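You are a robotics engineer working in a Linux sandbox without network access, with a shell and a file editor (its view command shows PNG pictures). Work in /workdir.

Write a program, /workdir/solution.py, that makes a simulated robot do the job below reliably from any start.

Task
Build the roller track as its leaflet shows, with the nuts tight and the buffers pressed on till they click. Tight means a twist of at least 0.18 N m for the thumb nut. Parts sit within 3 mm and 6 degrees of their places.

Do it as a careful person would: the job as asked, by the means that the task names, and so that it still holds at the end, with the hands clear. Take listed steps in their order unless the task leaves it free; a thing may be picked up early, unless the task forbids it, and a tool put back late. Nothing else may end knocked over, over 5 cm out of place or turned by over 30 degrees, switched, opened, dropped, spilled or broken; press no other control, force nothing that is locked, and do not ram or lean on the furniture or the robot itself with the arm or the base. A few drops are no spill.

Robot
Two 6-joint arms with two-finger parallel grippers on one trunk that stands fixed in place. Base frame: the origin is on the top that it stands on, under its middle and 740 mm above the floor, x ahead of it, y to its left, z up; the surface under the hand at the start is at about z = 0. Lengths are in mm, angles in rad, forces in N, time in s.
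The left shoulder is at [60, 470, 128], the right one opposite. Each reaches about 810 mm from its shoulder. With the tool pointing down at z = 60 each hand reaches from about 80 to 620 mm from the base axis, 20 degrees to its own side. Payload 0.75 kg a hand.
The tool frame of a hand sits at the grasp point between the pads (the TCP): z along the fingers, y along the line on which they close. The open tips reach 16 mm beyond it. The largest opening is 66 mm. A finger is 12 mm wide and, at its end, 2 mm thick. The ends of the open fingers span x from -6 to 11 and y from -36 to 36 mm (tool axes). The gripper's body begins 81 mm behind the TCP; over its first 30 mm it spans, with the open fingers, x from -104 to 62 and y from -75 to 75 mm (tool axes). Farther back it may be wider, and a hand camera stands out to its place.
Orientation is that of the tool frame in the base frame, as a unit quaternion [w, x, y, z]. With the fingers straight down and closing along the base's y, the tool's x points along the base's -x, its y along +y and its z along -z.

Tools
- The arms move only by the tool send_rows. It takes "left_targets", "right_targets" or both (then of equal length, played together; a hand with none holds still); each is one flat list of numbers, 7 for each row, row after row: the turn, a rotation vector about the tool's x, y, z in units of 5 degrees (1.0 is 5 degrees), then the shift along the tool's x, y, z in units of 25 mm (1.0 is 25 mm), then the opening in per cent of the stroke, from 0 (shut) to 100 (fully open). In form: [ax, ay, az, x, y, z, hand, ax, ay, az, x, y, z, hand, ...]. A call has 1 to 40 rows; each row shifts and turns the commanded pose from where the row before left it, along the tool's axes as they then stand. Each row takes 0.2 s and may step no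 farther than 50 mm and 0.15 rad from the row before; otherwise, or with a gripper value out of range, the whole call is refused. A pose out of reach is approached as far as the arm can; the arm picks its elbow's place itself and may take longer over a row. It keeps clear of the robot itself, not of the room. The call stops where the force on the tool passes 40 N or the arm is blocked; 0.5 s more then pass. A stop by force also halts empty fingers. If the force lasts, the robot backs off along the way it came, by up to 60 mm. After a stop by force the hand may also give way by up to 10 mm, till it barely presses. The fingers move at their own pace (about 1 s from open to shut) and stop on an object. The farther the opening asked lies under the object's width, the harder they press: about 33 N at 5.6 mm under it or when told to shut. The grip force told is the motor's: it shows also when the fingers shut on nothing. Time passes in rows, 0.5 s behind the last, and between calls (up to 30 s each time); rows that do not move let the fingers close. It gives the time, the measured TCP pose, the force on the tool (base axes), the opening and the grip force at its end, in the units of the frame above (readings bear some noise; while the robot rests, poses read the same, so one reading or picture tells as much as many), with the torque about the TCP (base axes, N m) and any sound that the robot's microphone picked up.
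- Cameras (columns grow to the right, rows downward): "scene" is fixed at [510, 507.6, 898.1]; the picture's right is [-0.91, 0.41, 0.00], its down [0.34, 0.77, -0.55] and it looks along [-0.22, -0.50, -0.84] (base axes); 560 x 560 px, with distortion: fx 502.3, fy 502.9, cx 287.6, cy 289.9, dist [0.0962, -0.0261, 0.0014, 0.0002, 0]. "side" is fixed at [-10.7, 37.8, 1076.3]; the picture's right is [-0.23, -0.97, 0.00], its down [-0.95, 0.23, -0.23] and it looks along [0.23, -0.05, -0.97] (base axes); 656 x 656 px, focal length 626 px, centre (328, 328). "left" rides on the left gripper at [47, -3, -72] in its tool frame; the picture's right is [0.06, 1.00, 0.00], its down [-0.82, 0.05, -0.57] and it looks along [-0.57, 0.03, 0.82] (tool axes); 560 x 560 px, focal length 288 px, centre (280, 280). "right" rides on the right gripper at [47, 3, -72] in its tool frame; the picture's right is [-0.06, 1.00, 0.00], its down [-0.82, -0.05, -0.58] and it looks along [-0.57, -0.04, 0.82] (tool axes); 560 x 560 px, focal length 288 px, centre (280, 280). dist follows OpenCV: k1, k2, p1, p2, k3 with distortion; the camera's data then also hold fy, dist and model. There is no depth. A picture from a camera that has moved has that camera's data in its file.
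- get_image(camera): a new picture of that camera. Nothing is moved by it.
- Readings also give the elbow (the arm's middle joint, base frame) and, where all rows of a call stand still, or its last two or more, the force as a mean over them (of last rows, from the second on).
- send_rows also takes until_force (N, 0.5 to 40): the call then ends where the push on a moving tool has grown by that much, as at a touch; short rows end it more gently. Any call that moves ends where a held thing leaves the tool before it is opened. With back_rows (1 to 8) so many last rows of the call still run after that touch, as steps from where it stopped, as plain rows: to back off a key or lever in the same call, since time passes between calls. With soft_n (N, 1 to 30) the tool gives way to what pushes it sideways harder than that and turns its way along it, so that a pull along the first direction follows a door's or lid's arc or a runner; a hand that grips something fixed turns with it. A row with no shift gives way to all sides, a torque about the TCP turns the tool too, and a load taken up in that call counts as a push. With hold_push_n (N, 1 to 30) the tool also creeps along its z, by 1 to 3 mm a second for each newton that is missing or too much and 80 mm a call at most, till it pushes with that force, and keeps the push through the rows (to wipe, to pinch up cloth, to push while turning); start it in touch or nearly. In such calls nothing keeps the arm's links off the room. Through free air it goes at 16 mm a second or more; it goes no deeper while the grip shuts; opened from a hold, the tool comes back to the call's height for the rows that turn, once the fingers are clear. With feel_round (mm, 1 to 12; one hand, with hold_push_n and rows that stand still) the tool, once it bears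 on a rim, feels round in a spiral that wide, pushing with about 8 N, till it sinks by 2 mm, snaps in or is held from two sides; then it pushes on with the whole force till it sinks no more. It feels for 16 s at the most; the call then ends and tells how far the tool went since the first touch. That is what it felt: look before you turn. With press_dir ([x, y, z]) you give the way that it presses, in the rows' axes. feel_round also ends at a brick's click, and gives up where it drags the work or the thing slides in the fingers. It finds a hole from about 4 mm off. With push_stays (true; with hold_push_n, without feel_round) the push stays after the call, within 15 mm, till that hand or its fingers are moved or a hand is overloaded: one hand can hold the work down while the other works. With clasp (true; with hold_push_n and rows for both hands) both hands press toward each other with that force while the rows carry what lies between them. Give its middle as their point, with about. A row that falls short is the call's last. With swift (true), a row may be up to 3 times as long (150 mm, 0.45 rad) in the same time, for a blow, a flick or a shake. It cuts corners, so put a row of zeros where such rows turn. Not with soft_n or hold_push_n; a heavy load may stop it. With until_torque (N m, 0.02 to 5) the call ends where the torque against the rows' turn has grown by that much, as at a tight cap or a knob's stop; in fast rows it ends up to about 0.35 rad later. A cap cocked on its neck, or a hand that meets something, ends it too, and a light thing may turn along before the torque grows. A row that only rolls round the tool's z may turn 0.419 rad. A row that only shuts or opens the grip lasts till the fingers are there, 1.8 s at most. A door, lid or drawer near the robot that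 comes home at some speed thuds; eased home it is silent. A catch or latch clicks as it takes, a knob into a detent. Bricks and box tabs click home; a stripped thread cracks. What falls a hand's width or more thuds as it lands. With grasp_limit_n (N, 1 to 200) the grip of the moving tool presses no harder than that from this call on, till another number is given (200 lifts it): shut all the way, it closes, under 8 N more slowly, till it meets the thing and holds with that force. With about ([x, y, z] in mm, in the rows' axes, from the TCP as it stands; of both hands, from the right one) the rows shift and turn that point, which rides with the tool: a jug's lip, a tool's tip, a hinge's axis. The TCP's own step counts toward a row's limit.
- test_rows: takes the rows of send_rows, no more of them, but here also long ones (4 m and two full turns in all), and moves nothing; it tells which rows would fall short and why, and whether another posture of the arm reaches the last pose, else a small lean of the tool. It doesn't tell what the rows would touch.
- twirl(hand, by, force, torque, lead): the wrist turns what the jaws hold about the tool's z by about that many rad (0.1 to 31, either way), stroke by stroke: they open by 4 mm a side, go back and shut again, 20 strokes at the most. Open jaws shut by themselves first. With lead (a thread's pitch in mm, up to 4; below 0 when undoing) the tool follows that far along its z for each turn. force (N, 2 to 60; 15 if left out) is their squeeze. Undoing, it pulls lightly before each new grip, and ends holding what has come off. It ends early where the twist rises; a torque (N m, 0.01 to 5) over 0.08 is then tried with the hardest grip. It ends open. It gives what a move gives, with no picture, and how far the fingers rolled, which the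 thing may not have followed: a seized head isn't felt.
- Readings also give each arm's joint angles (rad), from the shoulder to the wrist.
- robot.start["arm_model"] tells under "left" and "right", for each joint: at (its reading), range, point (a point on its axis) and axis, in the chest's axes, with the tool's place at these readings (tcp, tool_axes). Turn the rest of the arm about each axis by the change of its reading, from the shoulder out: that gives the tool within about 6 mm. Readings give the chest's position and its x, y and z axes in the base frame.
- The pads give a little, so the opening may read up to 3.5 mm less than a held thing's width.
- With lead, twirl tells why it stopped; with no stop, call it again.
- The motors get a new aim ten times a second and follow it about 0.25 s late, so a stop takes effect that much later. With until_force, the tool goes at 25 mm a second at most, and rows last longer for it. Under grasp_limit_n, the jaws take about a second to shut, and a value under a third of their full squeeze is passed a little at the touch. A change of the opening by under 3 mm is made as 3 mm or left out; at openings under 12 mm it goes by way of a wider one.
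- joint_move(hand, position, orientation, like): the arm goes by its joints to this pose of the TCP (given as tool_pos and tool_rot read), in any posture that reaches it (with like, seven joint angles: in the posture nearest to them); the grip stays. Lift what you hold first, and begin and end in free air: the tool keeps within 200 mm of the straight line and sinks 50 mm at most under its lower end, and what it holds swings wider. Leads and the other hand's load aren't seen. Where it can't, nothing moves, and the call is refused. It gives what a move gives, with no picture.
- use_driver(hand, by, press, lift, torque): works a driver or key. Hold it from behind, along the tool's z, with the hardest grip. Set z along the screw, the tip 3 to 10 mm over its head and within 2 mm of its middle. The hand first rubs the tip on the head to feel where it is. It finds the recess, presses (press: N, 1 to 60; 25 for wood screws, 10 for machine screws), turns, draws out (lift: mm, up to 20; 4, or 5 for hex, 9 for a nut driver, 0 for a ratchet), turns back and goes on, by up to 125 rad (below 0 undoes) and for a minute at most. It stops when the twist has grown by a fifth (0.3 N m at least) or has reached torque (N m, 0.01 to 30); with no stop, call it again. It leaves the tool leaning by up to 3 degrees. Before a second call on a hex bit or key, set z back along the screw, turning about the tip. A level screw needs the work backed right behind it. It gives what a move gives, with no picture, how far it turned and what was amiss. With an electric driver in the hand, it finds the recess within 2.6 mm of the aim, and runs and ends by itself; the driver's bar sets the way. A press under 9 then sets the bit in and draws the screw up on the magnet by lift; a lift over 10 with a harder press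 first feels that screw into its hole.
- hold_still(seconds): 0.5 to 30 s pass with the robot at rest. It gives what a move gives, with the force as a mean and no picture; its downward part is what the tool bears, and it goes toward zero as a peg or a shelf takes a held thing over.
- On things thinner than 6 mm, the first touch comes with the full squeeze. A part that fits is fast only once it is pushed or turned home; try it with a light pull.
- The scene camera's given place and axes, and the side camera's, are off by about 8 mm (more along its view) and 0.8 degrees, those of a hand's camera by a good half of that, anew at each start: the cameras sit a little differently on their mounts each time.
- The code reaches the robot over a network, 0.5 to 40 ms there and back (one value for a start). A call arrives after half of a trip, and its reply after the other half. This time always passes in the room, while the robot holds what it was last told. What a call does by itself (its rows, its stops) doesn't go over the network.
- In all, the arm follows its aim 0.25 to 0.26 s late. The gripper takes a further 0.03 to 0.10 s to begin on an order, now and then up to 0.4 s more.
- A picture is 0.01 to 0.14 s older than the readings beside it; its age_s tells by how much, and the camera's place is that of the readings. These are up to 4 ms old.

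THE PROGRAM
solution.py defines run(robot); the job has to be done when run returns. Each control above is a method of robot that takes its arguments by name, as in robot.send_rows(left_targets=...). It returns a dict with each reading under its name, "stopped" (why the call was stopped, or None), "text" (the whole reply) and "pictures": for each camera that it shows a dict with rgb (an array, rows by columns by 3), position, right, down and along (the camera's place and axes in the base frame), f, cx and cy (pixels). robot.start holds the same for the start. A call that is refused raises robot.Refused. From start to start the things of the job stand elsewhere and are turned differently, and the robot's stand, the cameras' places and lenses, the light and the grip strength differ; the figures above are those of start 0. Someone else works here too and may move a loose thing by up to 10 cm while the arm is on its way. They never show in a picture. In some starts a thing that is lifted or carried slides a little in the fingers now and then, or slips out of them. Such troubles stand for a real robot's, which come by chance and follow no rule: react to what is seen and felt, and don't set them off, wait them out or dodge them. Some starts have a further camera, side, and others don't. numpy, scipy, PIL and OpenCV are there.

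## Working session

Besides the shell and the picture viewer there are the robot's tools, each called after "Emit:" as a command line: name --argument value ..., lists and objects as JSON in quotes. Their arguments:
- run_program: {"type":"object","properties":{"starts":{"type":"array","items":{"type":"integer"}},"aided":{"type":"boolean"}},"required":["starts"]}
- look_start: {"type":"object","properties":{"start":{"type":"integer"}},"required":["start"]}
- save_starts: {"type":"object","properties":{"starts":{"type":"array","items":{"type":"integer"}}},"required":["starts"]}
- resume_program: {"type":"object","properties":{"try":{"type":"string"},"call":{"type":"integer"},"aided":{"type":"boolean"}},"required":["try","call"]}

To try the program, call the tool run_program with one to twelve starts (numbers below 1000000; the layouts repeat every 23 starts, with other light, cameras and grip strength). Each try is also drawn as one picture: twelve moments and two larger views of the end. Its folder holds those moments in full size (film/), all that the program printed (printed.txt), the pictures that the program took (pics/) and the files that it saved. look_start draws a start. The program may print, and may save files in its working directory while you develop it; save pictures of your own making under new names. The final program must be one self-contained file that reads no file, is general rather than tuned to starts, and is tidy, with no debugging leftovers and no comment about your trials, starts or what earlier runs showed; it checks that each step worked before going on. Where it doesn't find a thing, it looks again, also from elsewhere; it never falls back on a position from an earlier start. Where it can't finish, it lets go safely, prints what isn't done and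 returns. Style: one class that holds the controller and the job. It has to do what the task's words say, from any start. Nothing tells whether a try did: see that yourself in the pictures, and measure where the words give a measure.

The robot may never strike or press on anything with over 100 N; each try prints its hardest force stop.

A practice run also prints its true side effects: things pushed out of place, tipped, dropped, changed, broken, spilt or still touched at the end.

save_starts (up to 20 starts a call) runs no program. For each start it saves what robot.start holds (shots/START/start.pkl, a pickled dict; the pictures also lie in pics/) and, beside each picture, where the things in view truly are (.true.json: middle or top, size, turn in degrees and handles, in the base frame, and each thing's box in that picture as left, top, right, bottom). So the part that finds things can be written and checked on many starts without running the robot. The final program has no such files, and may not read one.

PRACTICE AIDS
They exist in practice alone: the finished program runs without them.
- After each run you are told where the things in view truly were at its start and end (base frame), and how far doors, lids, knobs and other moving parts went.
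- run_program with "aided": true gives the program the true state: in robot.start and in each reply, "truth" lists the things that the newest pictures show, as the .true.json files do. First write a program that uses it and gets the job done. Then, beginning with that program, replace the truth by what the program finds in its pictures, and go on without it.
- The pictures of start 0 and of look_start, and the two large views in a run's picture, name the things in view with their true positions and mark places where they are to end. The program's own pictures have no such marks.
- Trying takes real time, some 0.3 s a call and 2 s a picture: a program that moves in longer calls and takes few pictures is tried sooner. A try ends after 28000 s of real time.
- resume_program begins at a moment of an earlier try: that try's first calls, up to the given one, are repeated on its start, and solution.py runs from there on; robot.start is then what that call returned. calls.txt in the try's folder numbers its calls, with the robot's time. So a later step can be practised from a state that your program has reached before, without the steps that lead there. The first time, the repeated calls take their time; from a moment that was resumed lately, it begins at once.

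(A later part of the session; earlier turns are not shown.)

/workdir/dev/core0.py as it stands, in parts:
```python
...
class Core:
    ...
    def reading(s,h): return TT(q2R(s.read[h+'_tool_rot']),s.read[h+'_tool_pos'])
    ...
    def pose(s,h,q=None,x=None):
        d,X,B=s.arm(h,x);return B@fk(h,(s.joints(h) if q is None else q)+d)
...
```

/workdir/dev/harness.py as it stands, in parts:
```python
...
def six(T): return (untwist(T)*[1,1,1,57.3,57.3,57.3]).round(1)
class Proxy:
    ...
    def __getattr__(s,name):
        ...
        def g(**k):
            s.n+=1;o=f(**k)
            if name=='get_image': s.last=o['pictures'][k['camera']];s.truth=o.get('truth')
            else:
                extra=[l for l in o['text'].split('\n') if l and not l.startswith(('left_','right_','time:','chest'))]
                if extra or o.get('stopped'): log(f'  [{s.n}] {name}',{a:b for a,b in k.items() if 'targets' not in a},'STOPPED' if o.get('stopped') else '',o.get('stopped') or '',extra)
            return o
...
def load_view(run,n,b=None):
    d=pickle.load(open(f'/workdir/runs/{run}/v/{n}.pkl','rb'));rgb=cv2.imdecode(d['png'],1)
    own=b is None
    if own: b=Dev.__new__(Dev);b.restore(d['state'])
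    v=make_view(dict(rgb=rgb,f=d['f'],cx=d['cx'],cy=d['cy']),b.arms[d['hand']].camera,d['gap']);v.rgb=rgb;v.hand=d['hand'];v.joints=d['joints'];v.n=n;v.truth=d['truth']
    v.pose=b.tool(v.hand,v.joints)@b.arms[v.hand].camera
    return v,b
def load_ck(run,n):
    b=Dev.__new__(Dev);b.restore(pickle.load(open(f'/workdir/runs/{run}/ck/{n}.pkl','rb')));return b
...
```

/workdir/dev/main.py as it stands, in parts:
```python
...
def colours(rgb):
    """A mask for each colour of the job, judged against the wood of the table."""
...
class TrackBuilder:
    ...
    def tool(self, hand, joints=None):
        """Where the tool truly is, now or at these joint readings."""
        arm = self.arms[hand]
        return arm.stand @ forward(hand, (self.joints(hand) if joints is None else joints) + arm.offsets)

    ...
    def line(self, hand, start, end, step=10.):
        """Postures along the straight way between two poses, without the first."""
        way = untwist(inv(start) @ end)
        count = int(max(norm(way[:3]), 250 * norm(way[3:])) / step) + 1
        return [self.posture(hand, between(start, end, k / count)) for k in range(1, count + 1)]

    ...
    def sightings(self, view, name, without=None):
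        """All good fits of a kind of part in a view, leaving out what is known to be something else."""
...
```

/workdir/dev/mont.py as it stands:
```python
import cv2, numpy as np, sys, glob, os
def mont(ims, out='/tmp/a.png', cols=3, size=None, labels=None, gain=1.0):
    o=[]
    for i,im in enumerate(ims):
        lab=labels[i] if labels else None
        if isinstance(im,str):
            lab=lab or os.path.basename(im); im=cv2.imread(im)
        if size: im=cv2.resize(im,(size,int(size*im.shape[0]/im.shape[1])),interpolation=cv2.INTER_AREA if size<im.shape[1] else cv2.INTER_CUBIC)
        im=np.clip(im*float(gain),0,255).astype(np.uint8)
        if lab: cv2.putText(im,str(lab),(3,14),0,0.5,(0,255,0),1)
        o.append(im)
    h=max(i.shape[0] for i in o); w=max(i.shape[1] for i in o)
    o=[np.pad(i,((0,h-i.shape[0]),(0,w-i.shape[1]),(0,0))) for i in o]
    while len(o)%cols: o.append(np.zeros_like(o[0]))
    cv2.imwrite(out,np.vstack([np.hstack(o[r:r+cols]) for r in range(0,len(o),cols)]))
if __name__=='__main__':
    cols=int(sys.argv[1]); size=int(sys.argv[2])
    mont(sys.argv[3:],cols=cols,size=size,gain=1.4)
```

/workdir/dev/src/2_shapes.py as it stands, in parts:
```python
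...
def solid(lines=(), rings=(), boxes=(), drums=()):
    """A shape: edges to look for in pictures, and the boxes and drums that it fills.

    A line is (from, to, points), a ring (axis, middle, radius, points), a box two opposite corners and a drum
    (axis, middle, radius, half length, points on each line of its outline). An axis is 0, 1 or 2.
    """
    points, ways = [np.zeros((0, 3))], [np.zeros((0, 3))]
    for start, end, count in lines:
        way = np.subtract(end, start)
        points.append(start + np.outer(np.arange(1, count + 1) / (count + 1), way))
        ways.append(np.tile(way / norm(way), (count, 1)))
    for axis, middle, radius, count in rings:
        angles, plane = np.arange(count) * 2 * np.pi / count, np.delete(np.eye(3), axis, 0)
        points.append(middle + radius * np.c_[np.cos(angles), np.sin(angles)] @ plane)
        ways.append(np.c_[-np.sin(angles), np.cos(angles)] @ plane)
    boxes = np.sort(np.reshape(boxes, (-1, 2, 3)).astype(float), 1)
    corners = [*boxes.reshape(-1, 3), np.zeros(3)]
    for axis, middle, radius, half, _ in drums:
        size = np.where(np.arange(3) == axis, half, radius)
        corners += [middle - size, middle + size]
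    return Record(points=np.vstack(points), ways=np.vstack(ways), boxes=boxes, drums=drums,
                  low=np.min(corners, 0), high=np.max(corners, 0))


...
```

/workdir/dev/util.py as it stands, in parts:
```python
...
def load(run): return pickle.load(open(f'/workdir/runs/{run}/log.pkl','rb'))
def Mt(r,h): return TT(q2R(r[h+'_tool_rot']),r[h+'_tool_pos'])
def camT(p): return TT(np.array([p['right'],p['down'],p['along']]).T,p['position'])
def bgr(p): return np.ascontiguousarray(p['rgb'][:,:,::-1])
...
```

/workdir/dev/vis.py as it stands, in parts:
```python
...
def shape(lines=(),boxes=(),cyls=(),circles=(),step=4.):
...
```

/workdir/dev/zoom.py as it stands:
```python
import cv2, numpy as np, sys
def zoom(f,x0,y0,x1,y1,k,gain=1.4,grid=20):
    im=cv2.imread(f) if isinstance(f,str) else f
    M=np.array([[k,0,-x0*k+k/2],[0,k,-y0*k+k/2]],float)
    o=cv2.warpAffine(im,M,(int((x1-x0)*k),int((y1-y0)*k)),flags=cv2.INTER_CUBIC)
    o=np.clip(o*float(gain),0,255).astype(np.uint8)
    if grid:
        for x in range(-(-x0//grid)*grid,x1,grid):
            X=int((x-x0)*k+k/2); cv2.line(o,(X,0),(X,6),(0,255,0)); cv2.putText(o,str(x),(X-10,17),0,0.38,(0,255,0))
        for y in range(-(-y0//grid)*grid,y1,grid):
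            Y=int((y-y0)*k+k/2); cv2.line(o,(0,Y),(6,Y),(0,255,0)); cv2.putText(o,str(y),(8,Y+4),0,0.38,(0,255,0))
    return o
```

```bash
cd /workdir/dev; sed -i "s/if l and not l.startswith(('left_','right_','time:','chest'))\]/if l and not l.startswith(('left_','right_','time:','chest','left joints allow','right joints allow','stops so far','stopped in'))]/" harness.py; tail -8 ../runs/008_start10/calls.txt | cut -c1-300; ls ../runs/008_start10/film; cat > t6.py <<'E'
from harness import *
b=load_ck('008_start10',85);print({k:v for k,v in b.reading.items() if 'right' in k});print(six(b.tool('right')))
E
python t6.py
```

```text
78 111.3 s get_image
79 113.5 s send_rows
80 113.5 s get_image
81 116.6 s send_rows
82 116.6 s get_image
83 119.4 s send_rows
84 119.5 s get_image
85 121.8 s send_rows
00_0s.png
01_11s.png
02_19s.png
03_31s.png
04_44s.png
05_61s.png
06_68s.png
07_81s.png
08_93s.png
09_106s.png
10_114s.png
11_122s.png
{'right_tool_pos': [453.1, -514.6, 216.3], 'right_tool_rot': [-0.143, 0.045, 0.988, 0.033], 'right_contact_force': [2.5, 0.5, 0.3], 'right_wrist_torque': [0.03, 0.01, 0.03], 'right_grip_width': 66.0, 'right_grip_force': 0.2, 'right_joint angles': [-0.133, 0.328, 0.0, 1.194, 0.042, 1.913, -0.033], 'right_elbow': [211.9, -490.2, 393.0], "right joints allow a turn about the tool's z of": [2.967, -2.967], 'stopped in row 7 (right hand)': 'the force on the tool passed its limit at 40 N (the readings are from after the stop); the commanded pose is now the measured one'}
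[ 447.8 -513.8  217.3  -12.9 -161.4   -5.9]
```

View /workdir/runs/008_start10/film.png

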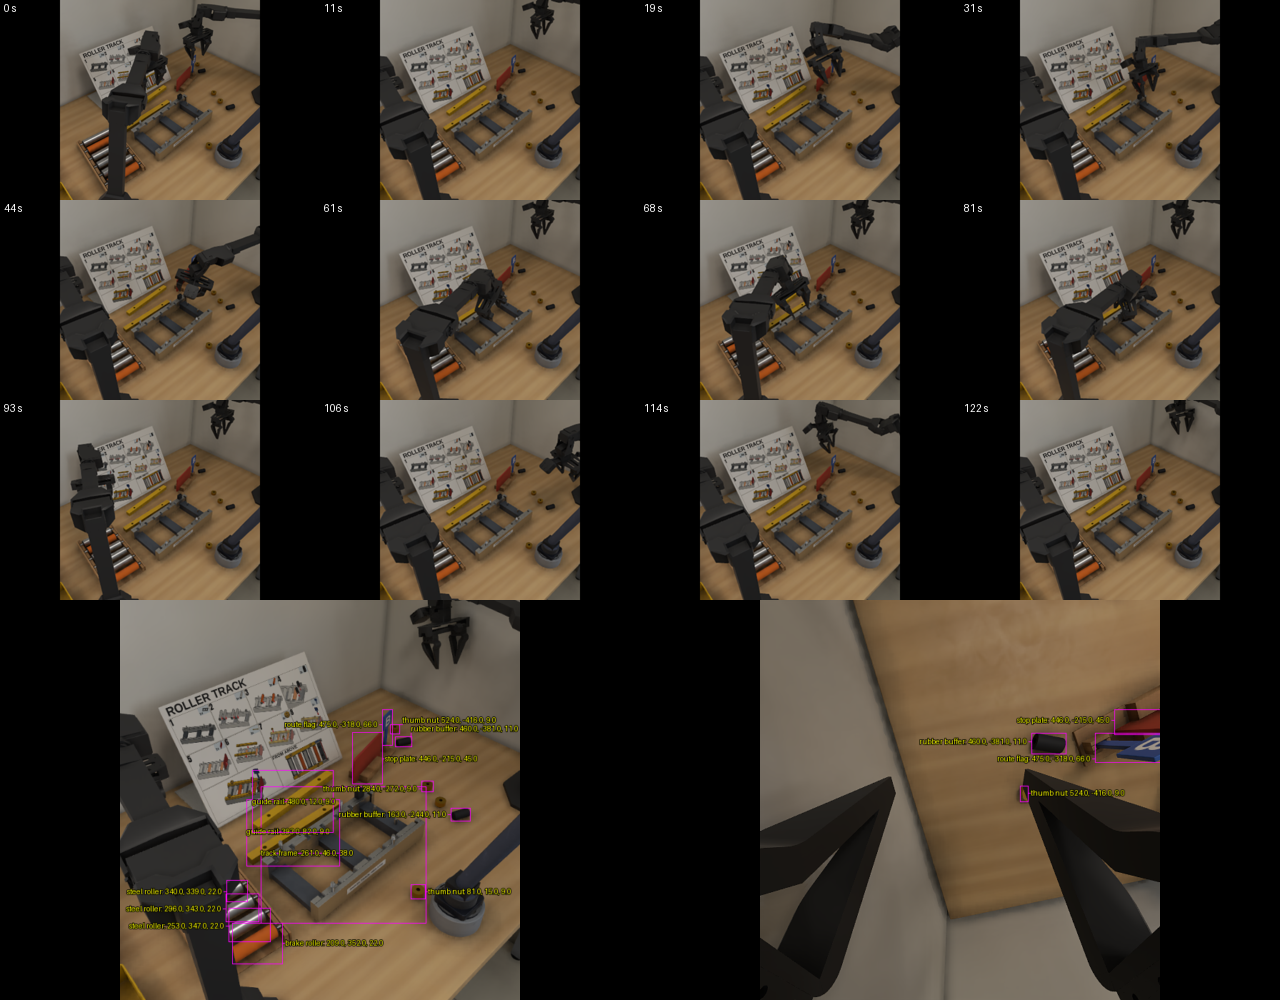

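```bash
cd /workdir/dev; cat util.py; cat truthlib.py; cat > t7.py <<'E'
import pickle,numpy as np,cv2
ims=[]
for s in range(23):
    st=pickle.load(open(f'/workdir/shots/{s}/start.pkl','rb'));p=st['pictures']['scene']
    if s==0: print({k:v for k,v in p.items() if k!='rgb'})
    xs=np.arange(1000,-300,-5.);ys=np.arange(900,-900,-5.);G=np.stack(np.meshgrid(xs,ys,indexing='ij'),-1);P=np.dstack([G,np.zeros(G.shape[:2])])-p['position']
    C=np.stack([P@np.array(p[k]) for k in('right','down','along')],-1)
    K=np.array([[p['f'],0,p['cx']],[0,p.get('fy',p['f']),p['cy']],[0,0,1.]])
    uv=cv2.projectPoints(C.reshape(-1,3),np.zeros(3),np.zeros(3),K,np.array(p.get('dist',[0]*5),float))[0].reshape(*G.shape).astype(np.float32)
    im=cv2.remap(p['rgb'][:,:,::-1].copy(),uv,None,cv2.INTER_LINEAR);im=np.clip(im*1.4,0,255).astype(np.uint8)
    for y in(-600,600): cv2.line(im,(int((900-y)/5),0),(int((900-y)/5),260),(0,0,255),1)
    for x in(0,700): cv2.line(im,(0,int((1000-x)/5)),(360,int((1000-x)/5)),(0,255,0),1)
    cv2.putText(im,str(s),(5,20),0,.7,(255,255,0),2);ims.append(im)
ims.append(ims[0]*0)
cv2.imwrite('/tmp/a.png',np.vstack([np.hstack(ims[i:i+4]) for i in range(0,24,4)]))
E
python t7.py
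```

```text
import pickle, cv2, numpy as np
from kin import *
from mont import mont
from zoom import zoom
np.set_printoptions(linewidth=200,suppress=True,precision=3)
def load(run): return pickle.load(open(f'/workdir/runs/{run}/log.pkl','rb'))
def Mt(r,h): return TT(q2R(r[h+'_tool_rot']),r[h+'_tool_pos'])
def camT(p): return TT(np.array([p['right'],p['down'],p['along']]).T,p['position'])
def bgr(p): return np.ascontiguousarray(p['rgb'][:,:,::-1])
inv=np.linalg.inv
import json,glob
def truth(i):
    T={}
    for f in glob.glob(f'/workdir/shots/{i}/pics/*.true.json'):
        for t in json.load(open(f))['things']:
            T[(t['name'],tuple(t['centre']))]=t
    return [T[k] for k in sorted(T)]
{'position': array([510. , 507.6, 898.1]), 'right': array([-0.9137,  0.4065,  0.    ]), 'down': array([ 0.3407,  0.7657, -0.5455]), 'along': array([-0.2217, -0.4984, -0.8381]), 'f': 502.3, 'cx': 287.6, 'cy': 289.9, 'fy': 502.9, 'dist': array([ 0.0962, -0.0261,  0.0014,  0.0002,  0.    ]), 'model': 'radial', 'age_s': 0.03}
```

View /tmp/a.png

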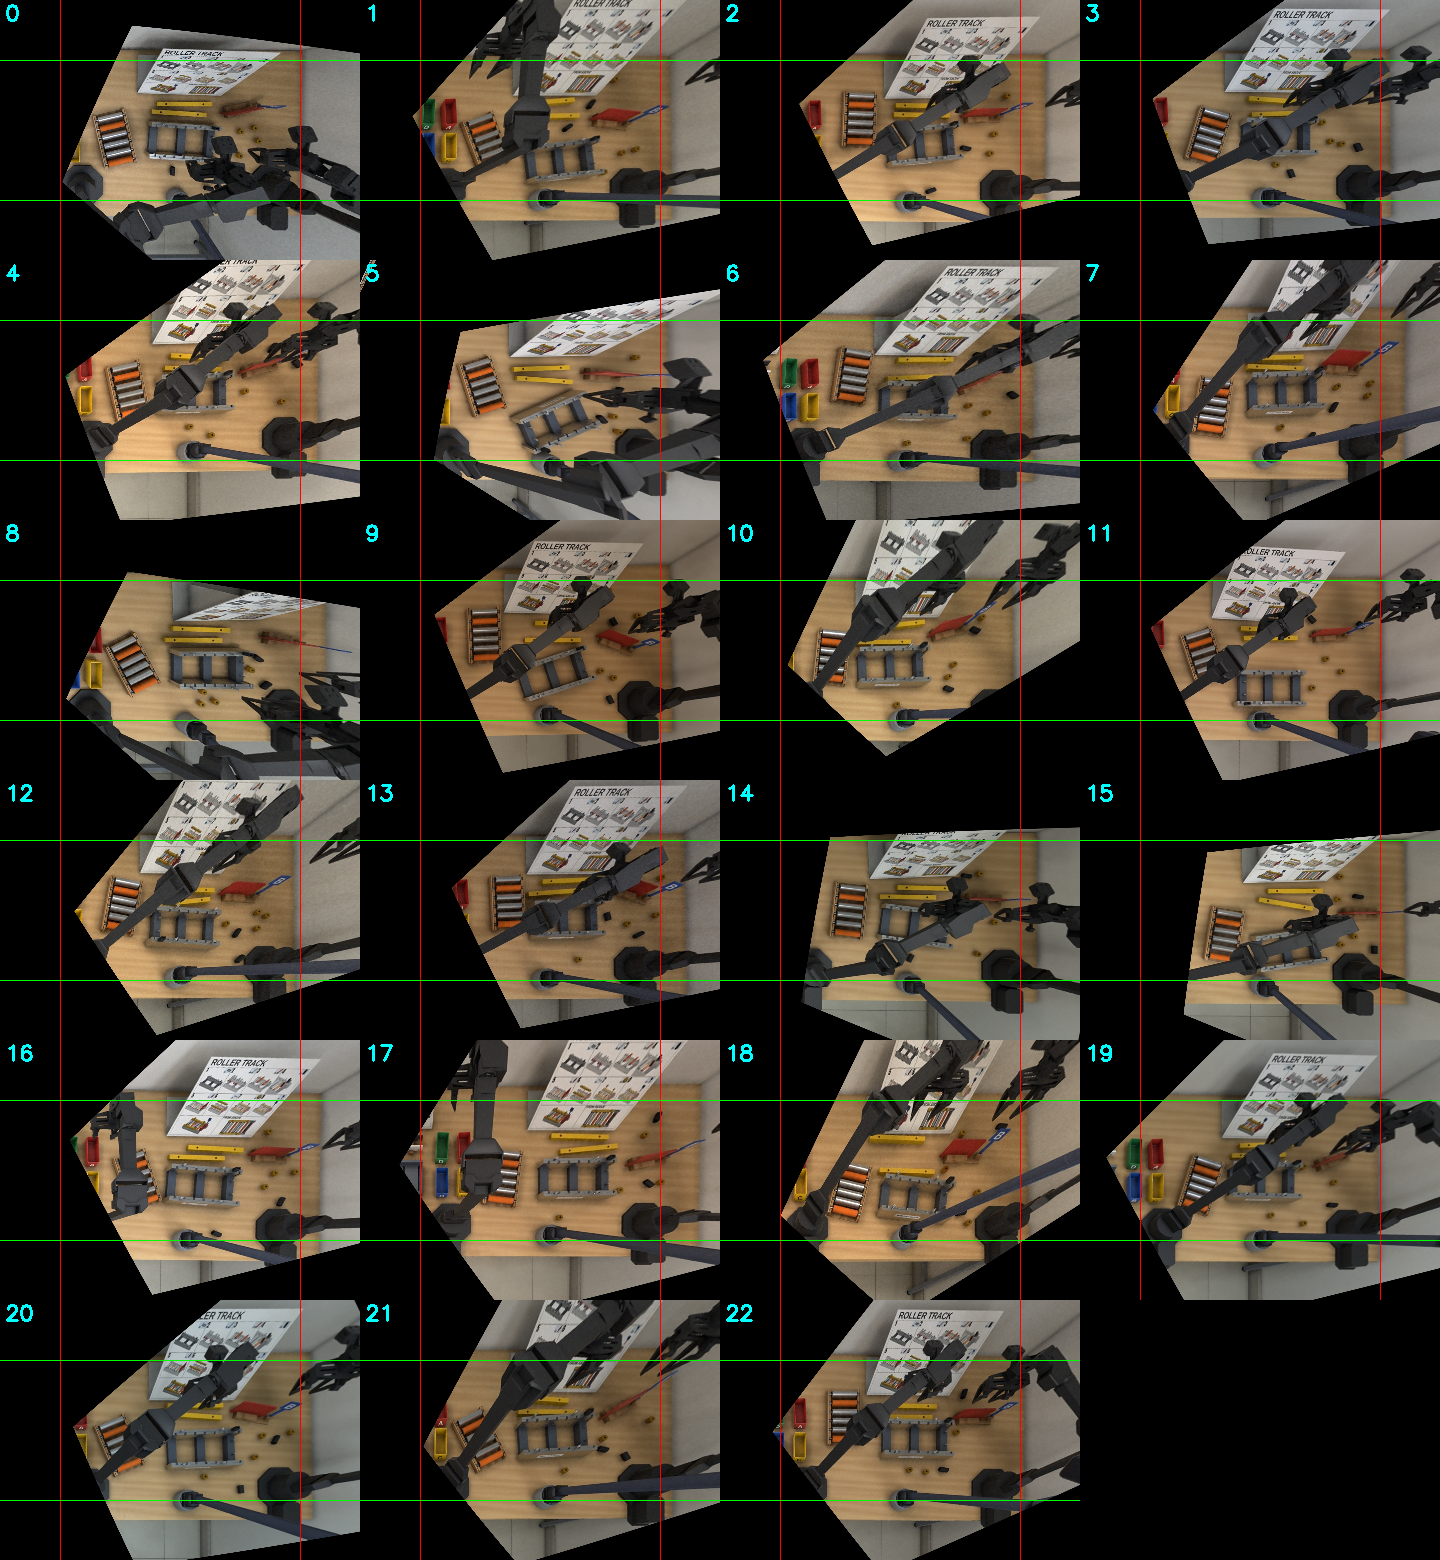

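```bash
cd /workdir/dev; cat > t8.py <<'E'
from harness import *
ims=[]
for run in('008_start1','008_start5'):
  b=load_ck(run,90);row=[]
  for n in(67,69):
    v,_=load_view(run,n,b);im=np.clip(v.rgb[:,:,::-1]*1.3,0,255).astype(np.uint8);m=im.copy();m[v.colours['grey']]=(255,0,0);m[v.colours['orange']]=(0,0,255);m[v.colours['black']]=(0,255,0)
    row+=[cv2.resize(np.hstack([im,m]),None,fx=.7,fy=.7)]
  ims.append(np.hstack(row))
cv2.imwrite('/tmp/a.png',np.vstack(ims))
E
python t8.py
```

```text
(no output)
```

View /tmp/a.png

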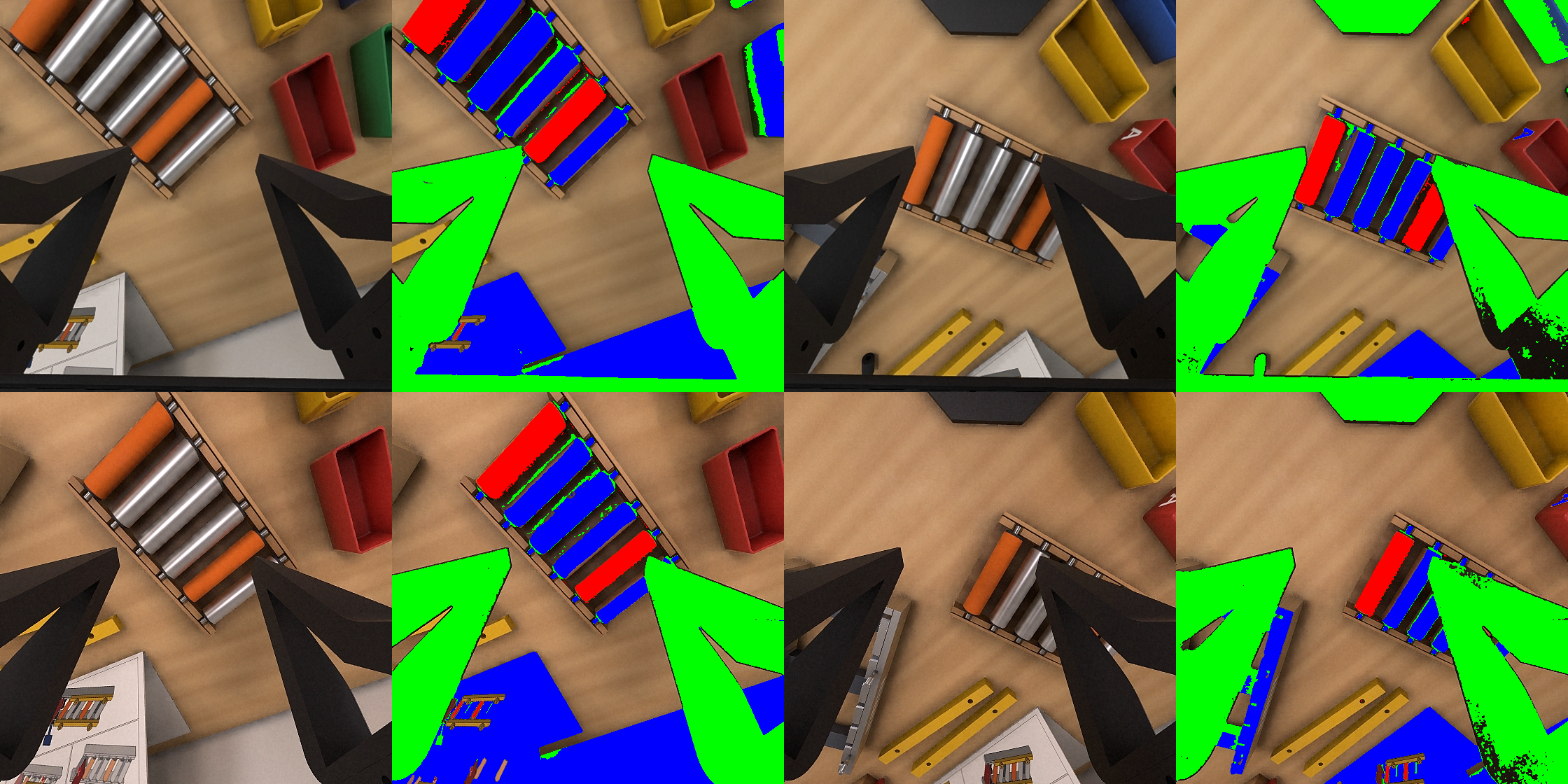

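```bash
cd /workdir/dev; cat > t9.py <<'E'
from harness import *
for run in('008_start1','008_start5'):
  b=load_ck(run,90);ns=sorted(int(f.split('/')[-1][:-4]) for f in glob.glob(f'/workdir/runs/{run}/v/*'))[5:]
  print([(p.name,p.pose[:3,3].round()) for p in b.parts if 'steel' in p.name])
  b.parts=[p for p in b.parts if 'steel' not in p.name]
  for n in ns:
    v,_=load_view(run,n,b)
    for f in b.sightings(v,'steel roller'): print(n,f.pose[:3,3].round(),round(f.score,2),f.count,round(f.range))
E
python t9.py
```

```text
[('steel roller', array([189., -92.,  22.])), ('steel roller', array([170.,  36.,  22.])), ('steel roller', array([230., 248.,  22.])), ('steel roller', array([271., 262.,  22.]))]
23 [171.  42.  22.] 0.67 34 306
23 [189. -92.  22.] 0.7 56 251
26 [189. -93.  22.] 0.7 42 279
29 [238. 225.  22.] 0.64 70 466
29 [230. 247.  22.] 0.82 60 482
29 [171.  45.  22.] 0.71 49 342
29 [274. 272.  14.] 0.76 50 515
29 [232. 256.  14.] 0.78 62 494
32 [170.  36.  22.] 0.81 39 329
32 [186. -95.  22.] 0.8 38 246
35 [174.  37.  22.] 0.78 30 358
35 [187. -95.  22.] 0.89 28 270
38 [152.  42.  22.] 0.71 25 292
38 [177.  45.  22.] 0.8 34 285
48 [ 192. -101.   22.] 0.69 58 244
51 [193. -99.  22.] 0.73 39 259
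54 [191. -99.  22.] 0.71 55 293
57 [190. -97.  22.] 0.74 39 227
60 [192. -97.  22.] 0.73 49 255
60 [196. -97.  22.] 0.73 39 254
65 [395. 308.  22.] 0.8 50 310
65 [396. 312.  14.] 0.7 51 318
67 [230. 248.  22.] 0.91 54 320
67 [226. 244.  14.] 0.78 57 329
72 [312. 277.  22.] 0.75 90 518
72 [271. 262.  22.] 0.83 90 491
72 [230. 247.  21.] 0.83 89 469
72 [171.  45.  22.] 0.74 41 324
72 [318. 288.  14.] 0.72 89 532
72 [275. 272.  14.] 0.79 90 504
72 [232. 260.  14.] 0.76 89 483
74 [171.  38.  22.] 0.8 37 421
[('steel roller', array([314., 290.,  22.])), ('steel roller', array([ 267., -158.,   22.])), ('steel roller', array([214., -32.,  22.])), ('steel roller', array([360., 301.,  14.]))]
17 [ 268. -163.   22.] 0.7 28 326
20 [ 262. -164.   22.] 0.73 31 291
20 [ 292. -150.   22.] 0.66 25 304
29 [400. 314.  22.] 0.79 90 531
29 [357. 306.  22.] 0.75 90 510
29 [315. 292.  22.] 0.77 88 487
29 [ 264. -166.   22.] 0.62 49 320
29 [ 268. -164.   22.] 0.69 56 321
29 [405. 325.  14.] 0.73 90 545
29 [362. 315.  14.] 0.73 91 522
29 [319. 301.  14.] 0.76 88 500
32 [ 266. -166.   22.] 0.66 46 234
35 [207. -32.  22.] 0.71 49 263
45 [208. -37.  22.] 0.74 39 258
45 [ 268. -155.   22.] 0.71 33 335
48 [212. -36.  22.] 0.68 58 248
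48 [ 267. -158.   22.] 0.77 39 312
51 [213. -34.  22.] 0.69 42 271
54 [207. -38.  22.] 0.71 37 301
54 [ 269. -158.   22.] 0.8 44 368
57 [213. -32.  22.] 0.73 47 241
60 [214. -32.  22.] 0.76 48 266
67 [485. 330.  22.] 0.76 51 290
67 [488. 329.  14.] 0.76 53 298
67 [313. 288.  14.] 0.83 79 287
69 [359. 291.  22.] 0.76 43 313
69 [314. 290.  22.] 0.86 67 294
69 [360. 301.  14.] 0.88 40 320
69 [317. 288.  14.] 0.84 63 302
72 [314. 289.  21.] 0.73 91 534
72 [ 263. -166.   22.] 0.71 38 326
72 [ 269. -163.   22.] 0.67 47 328
```

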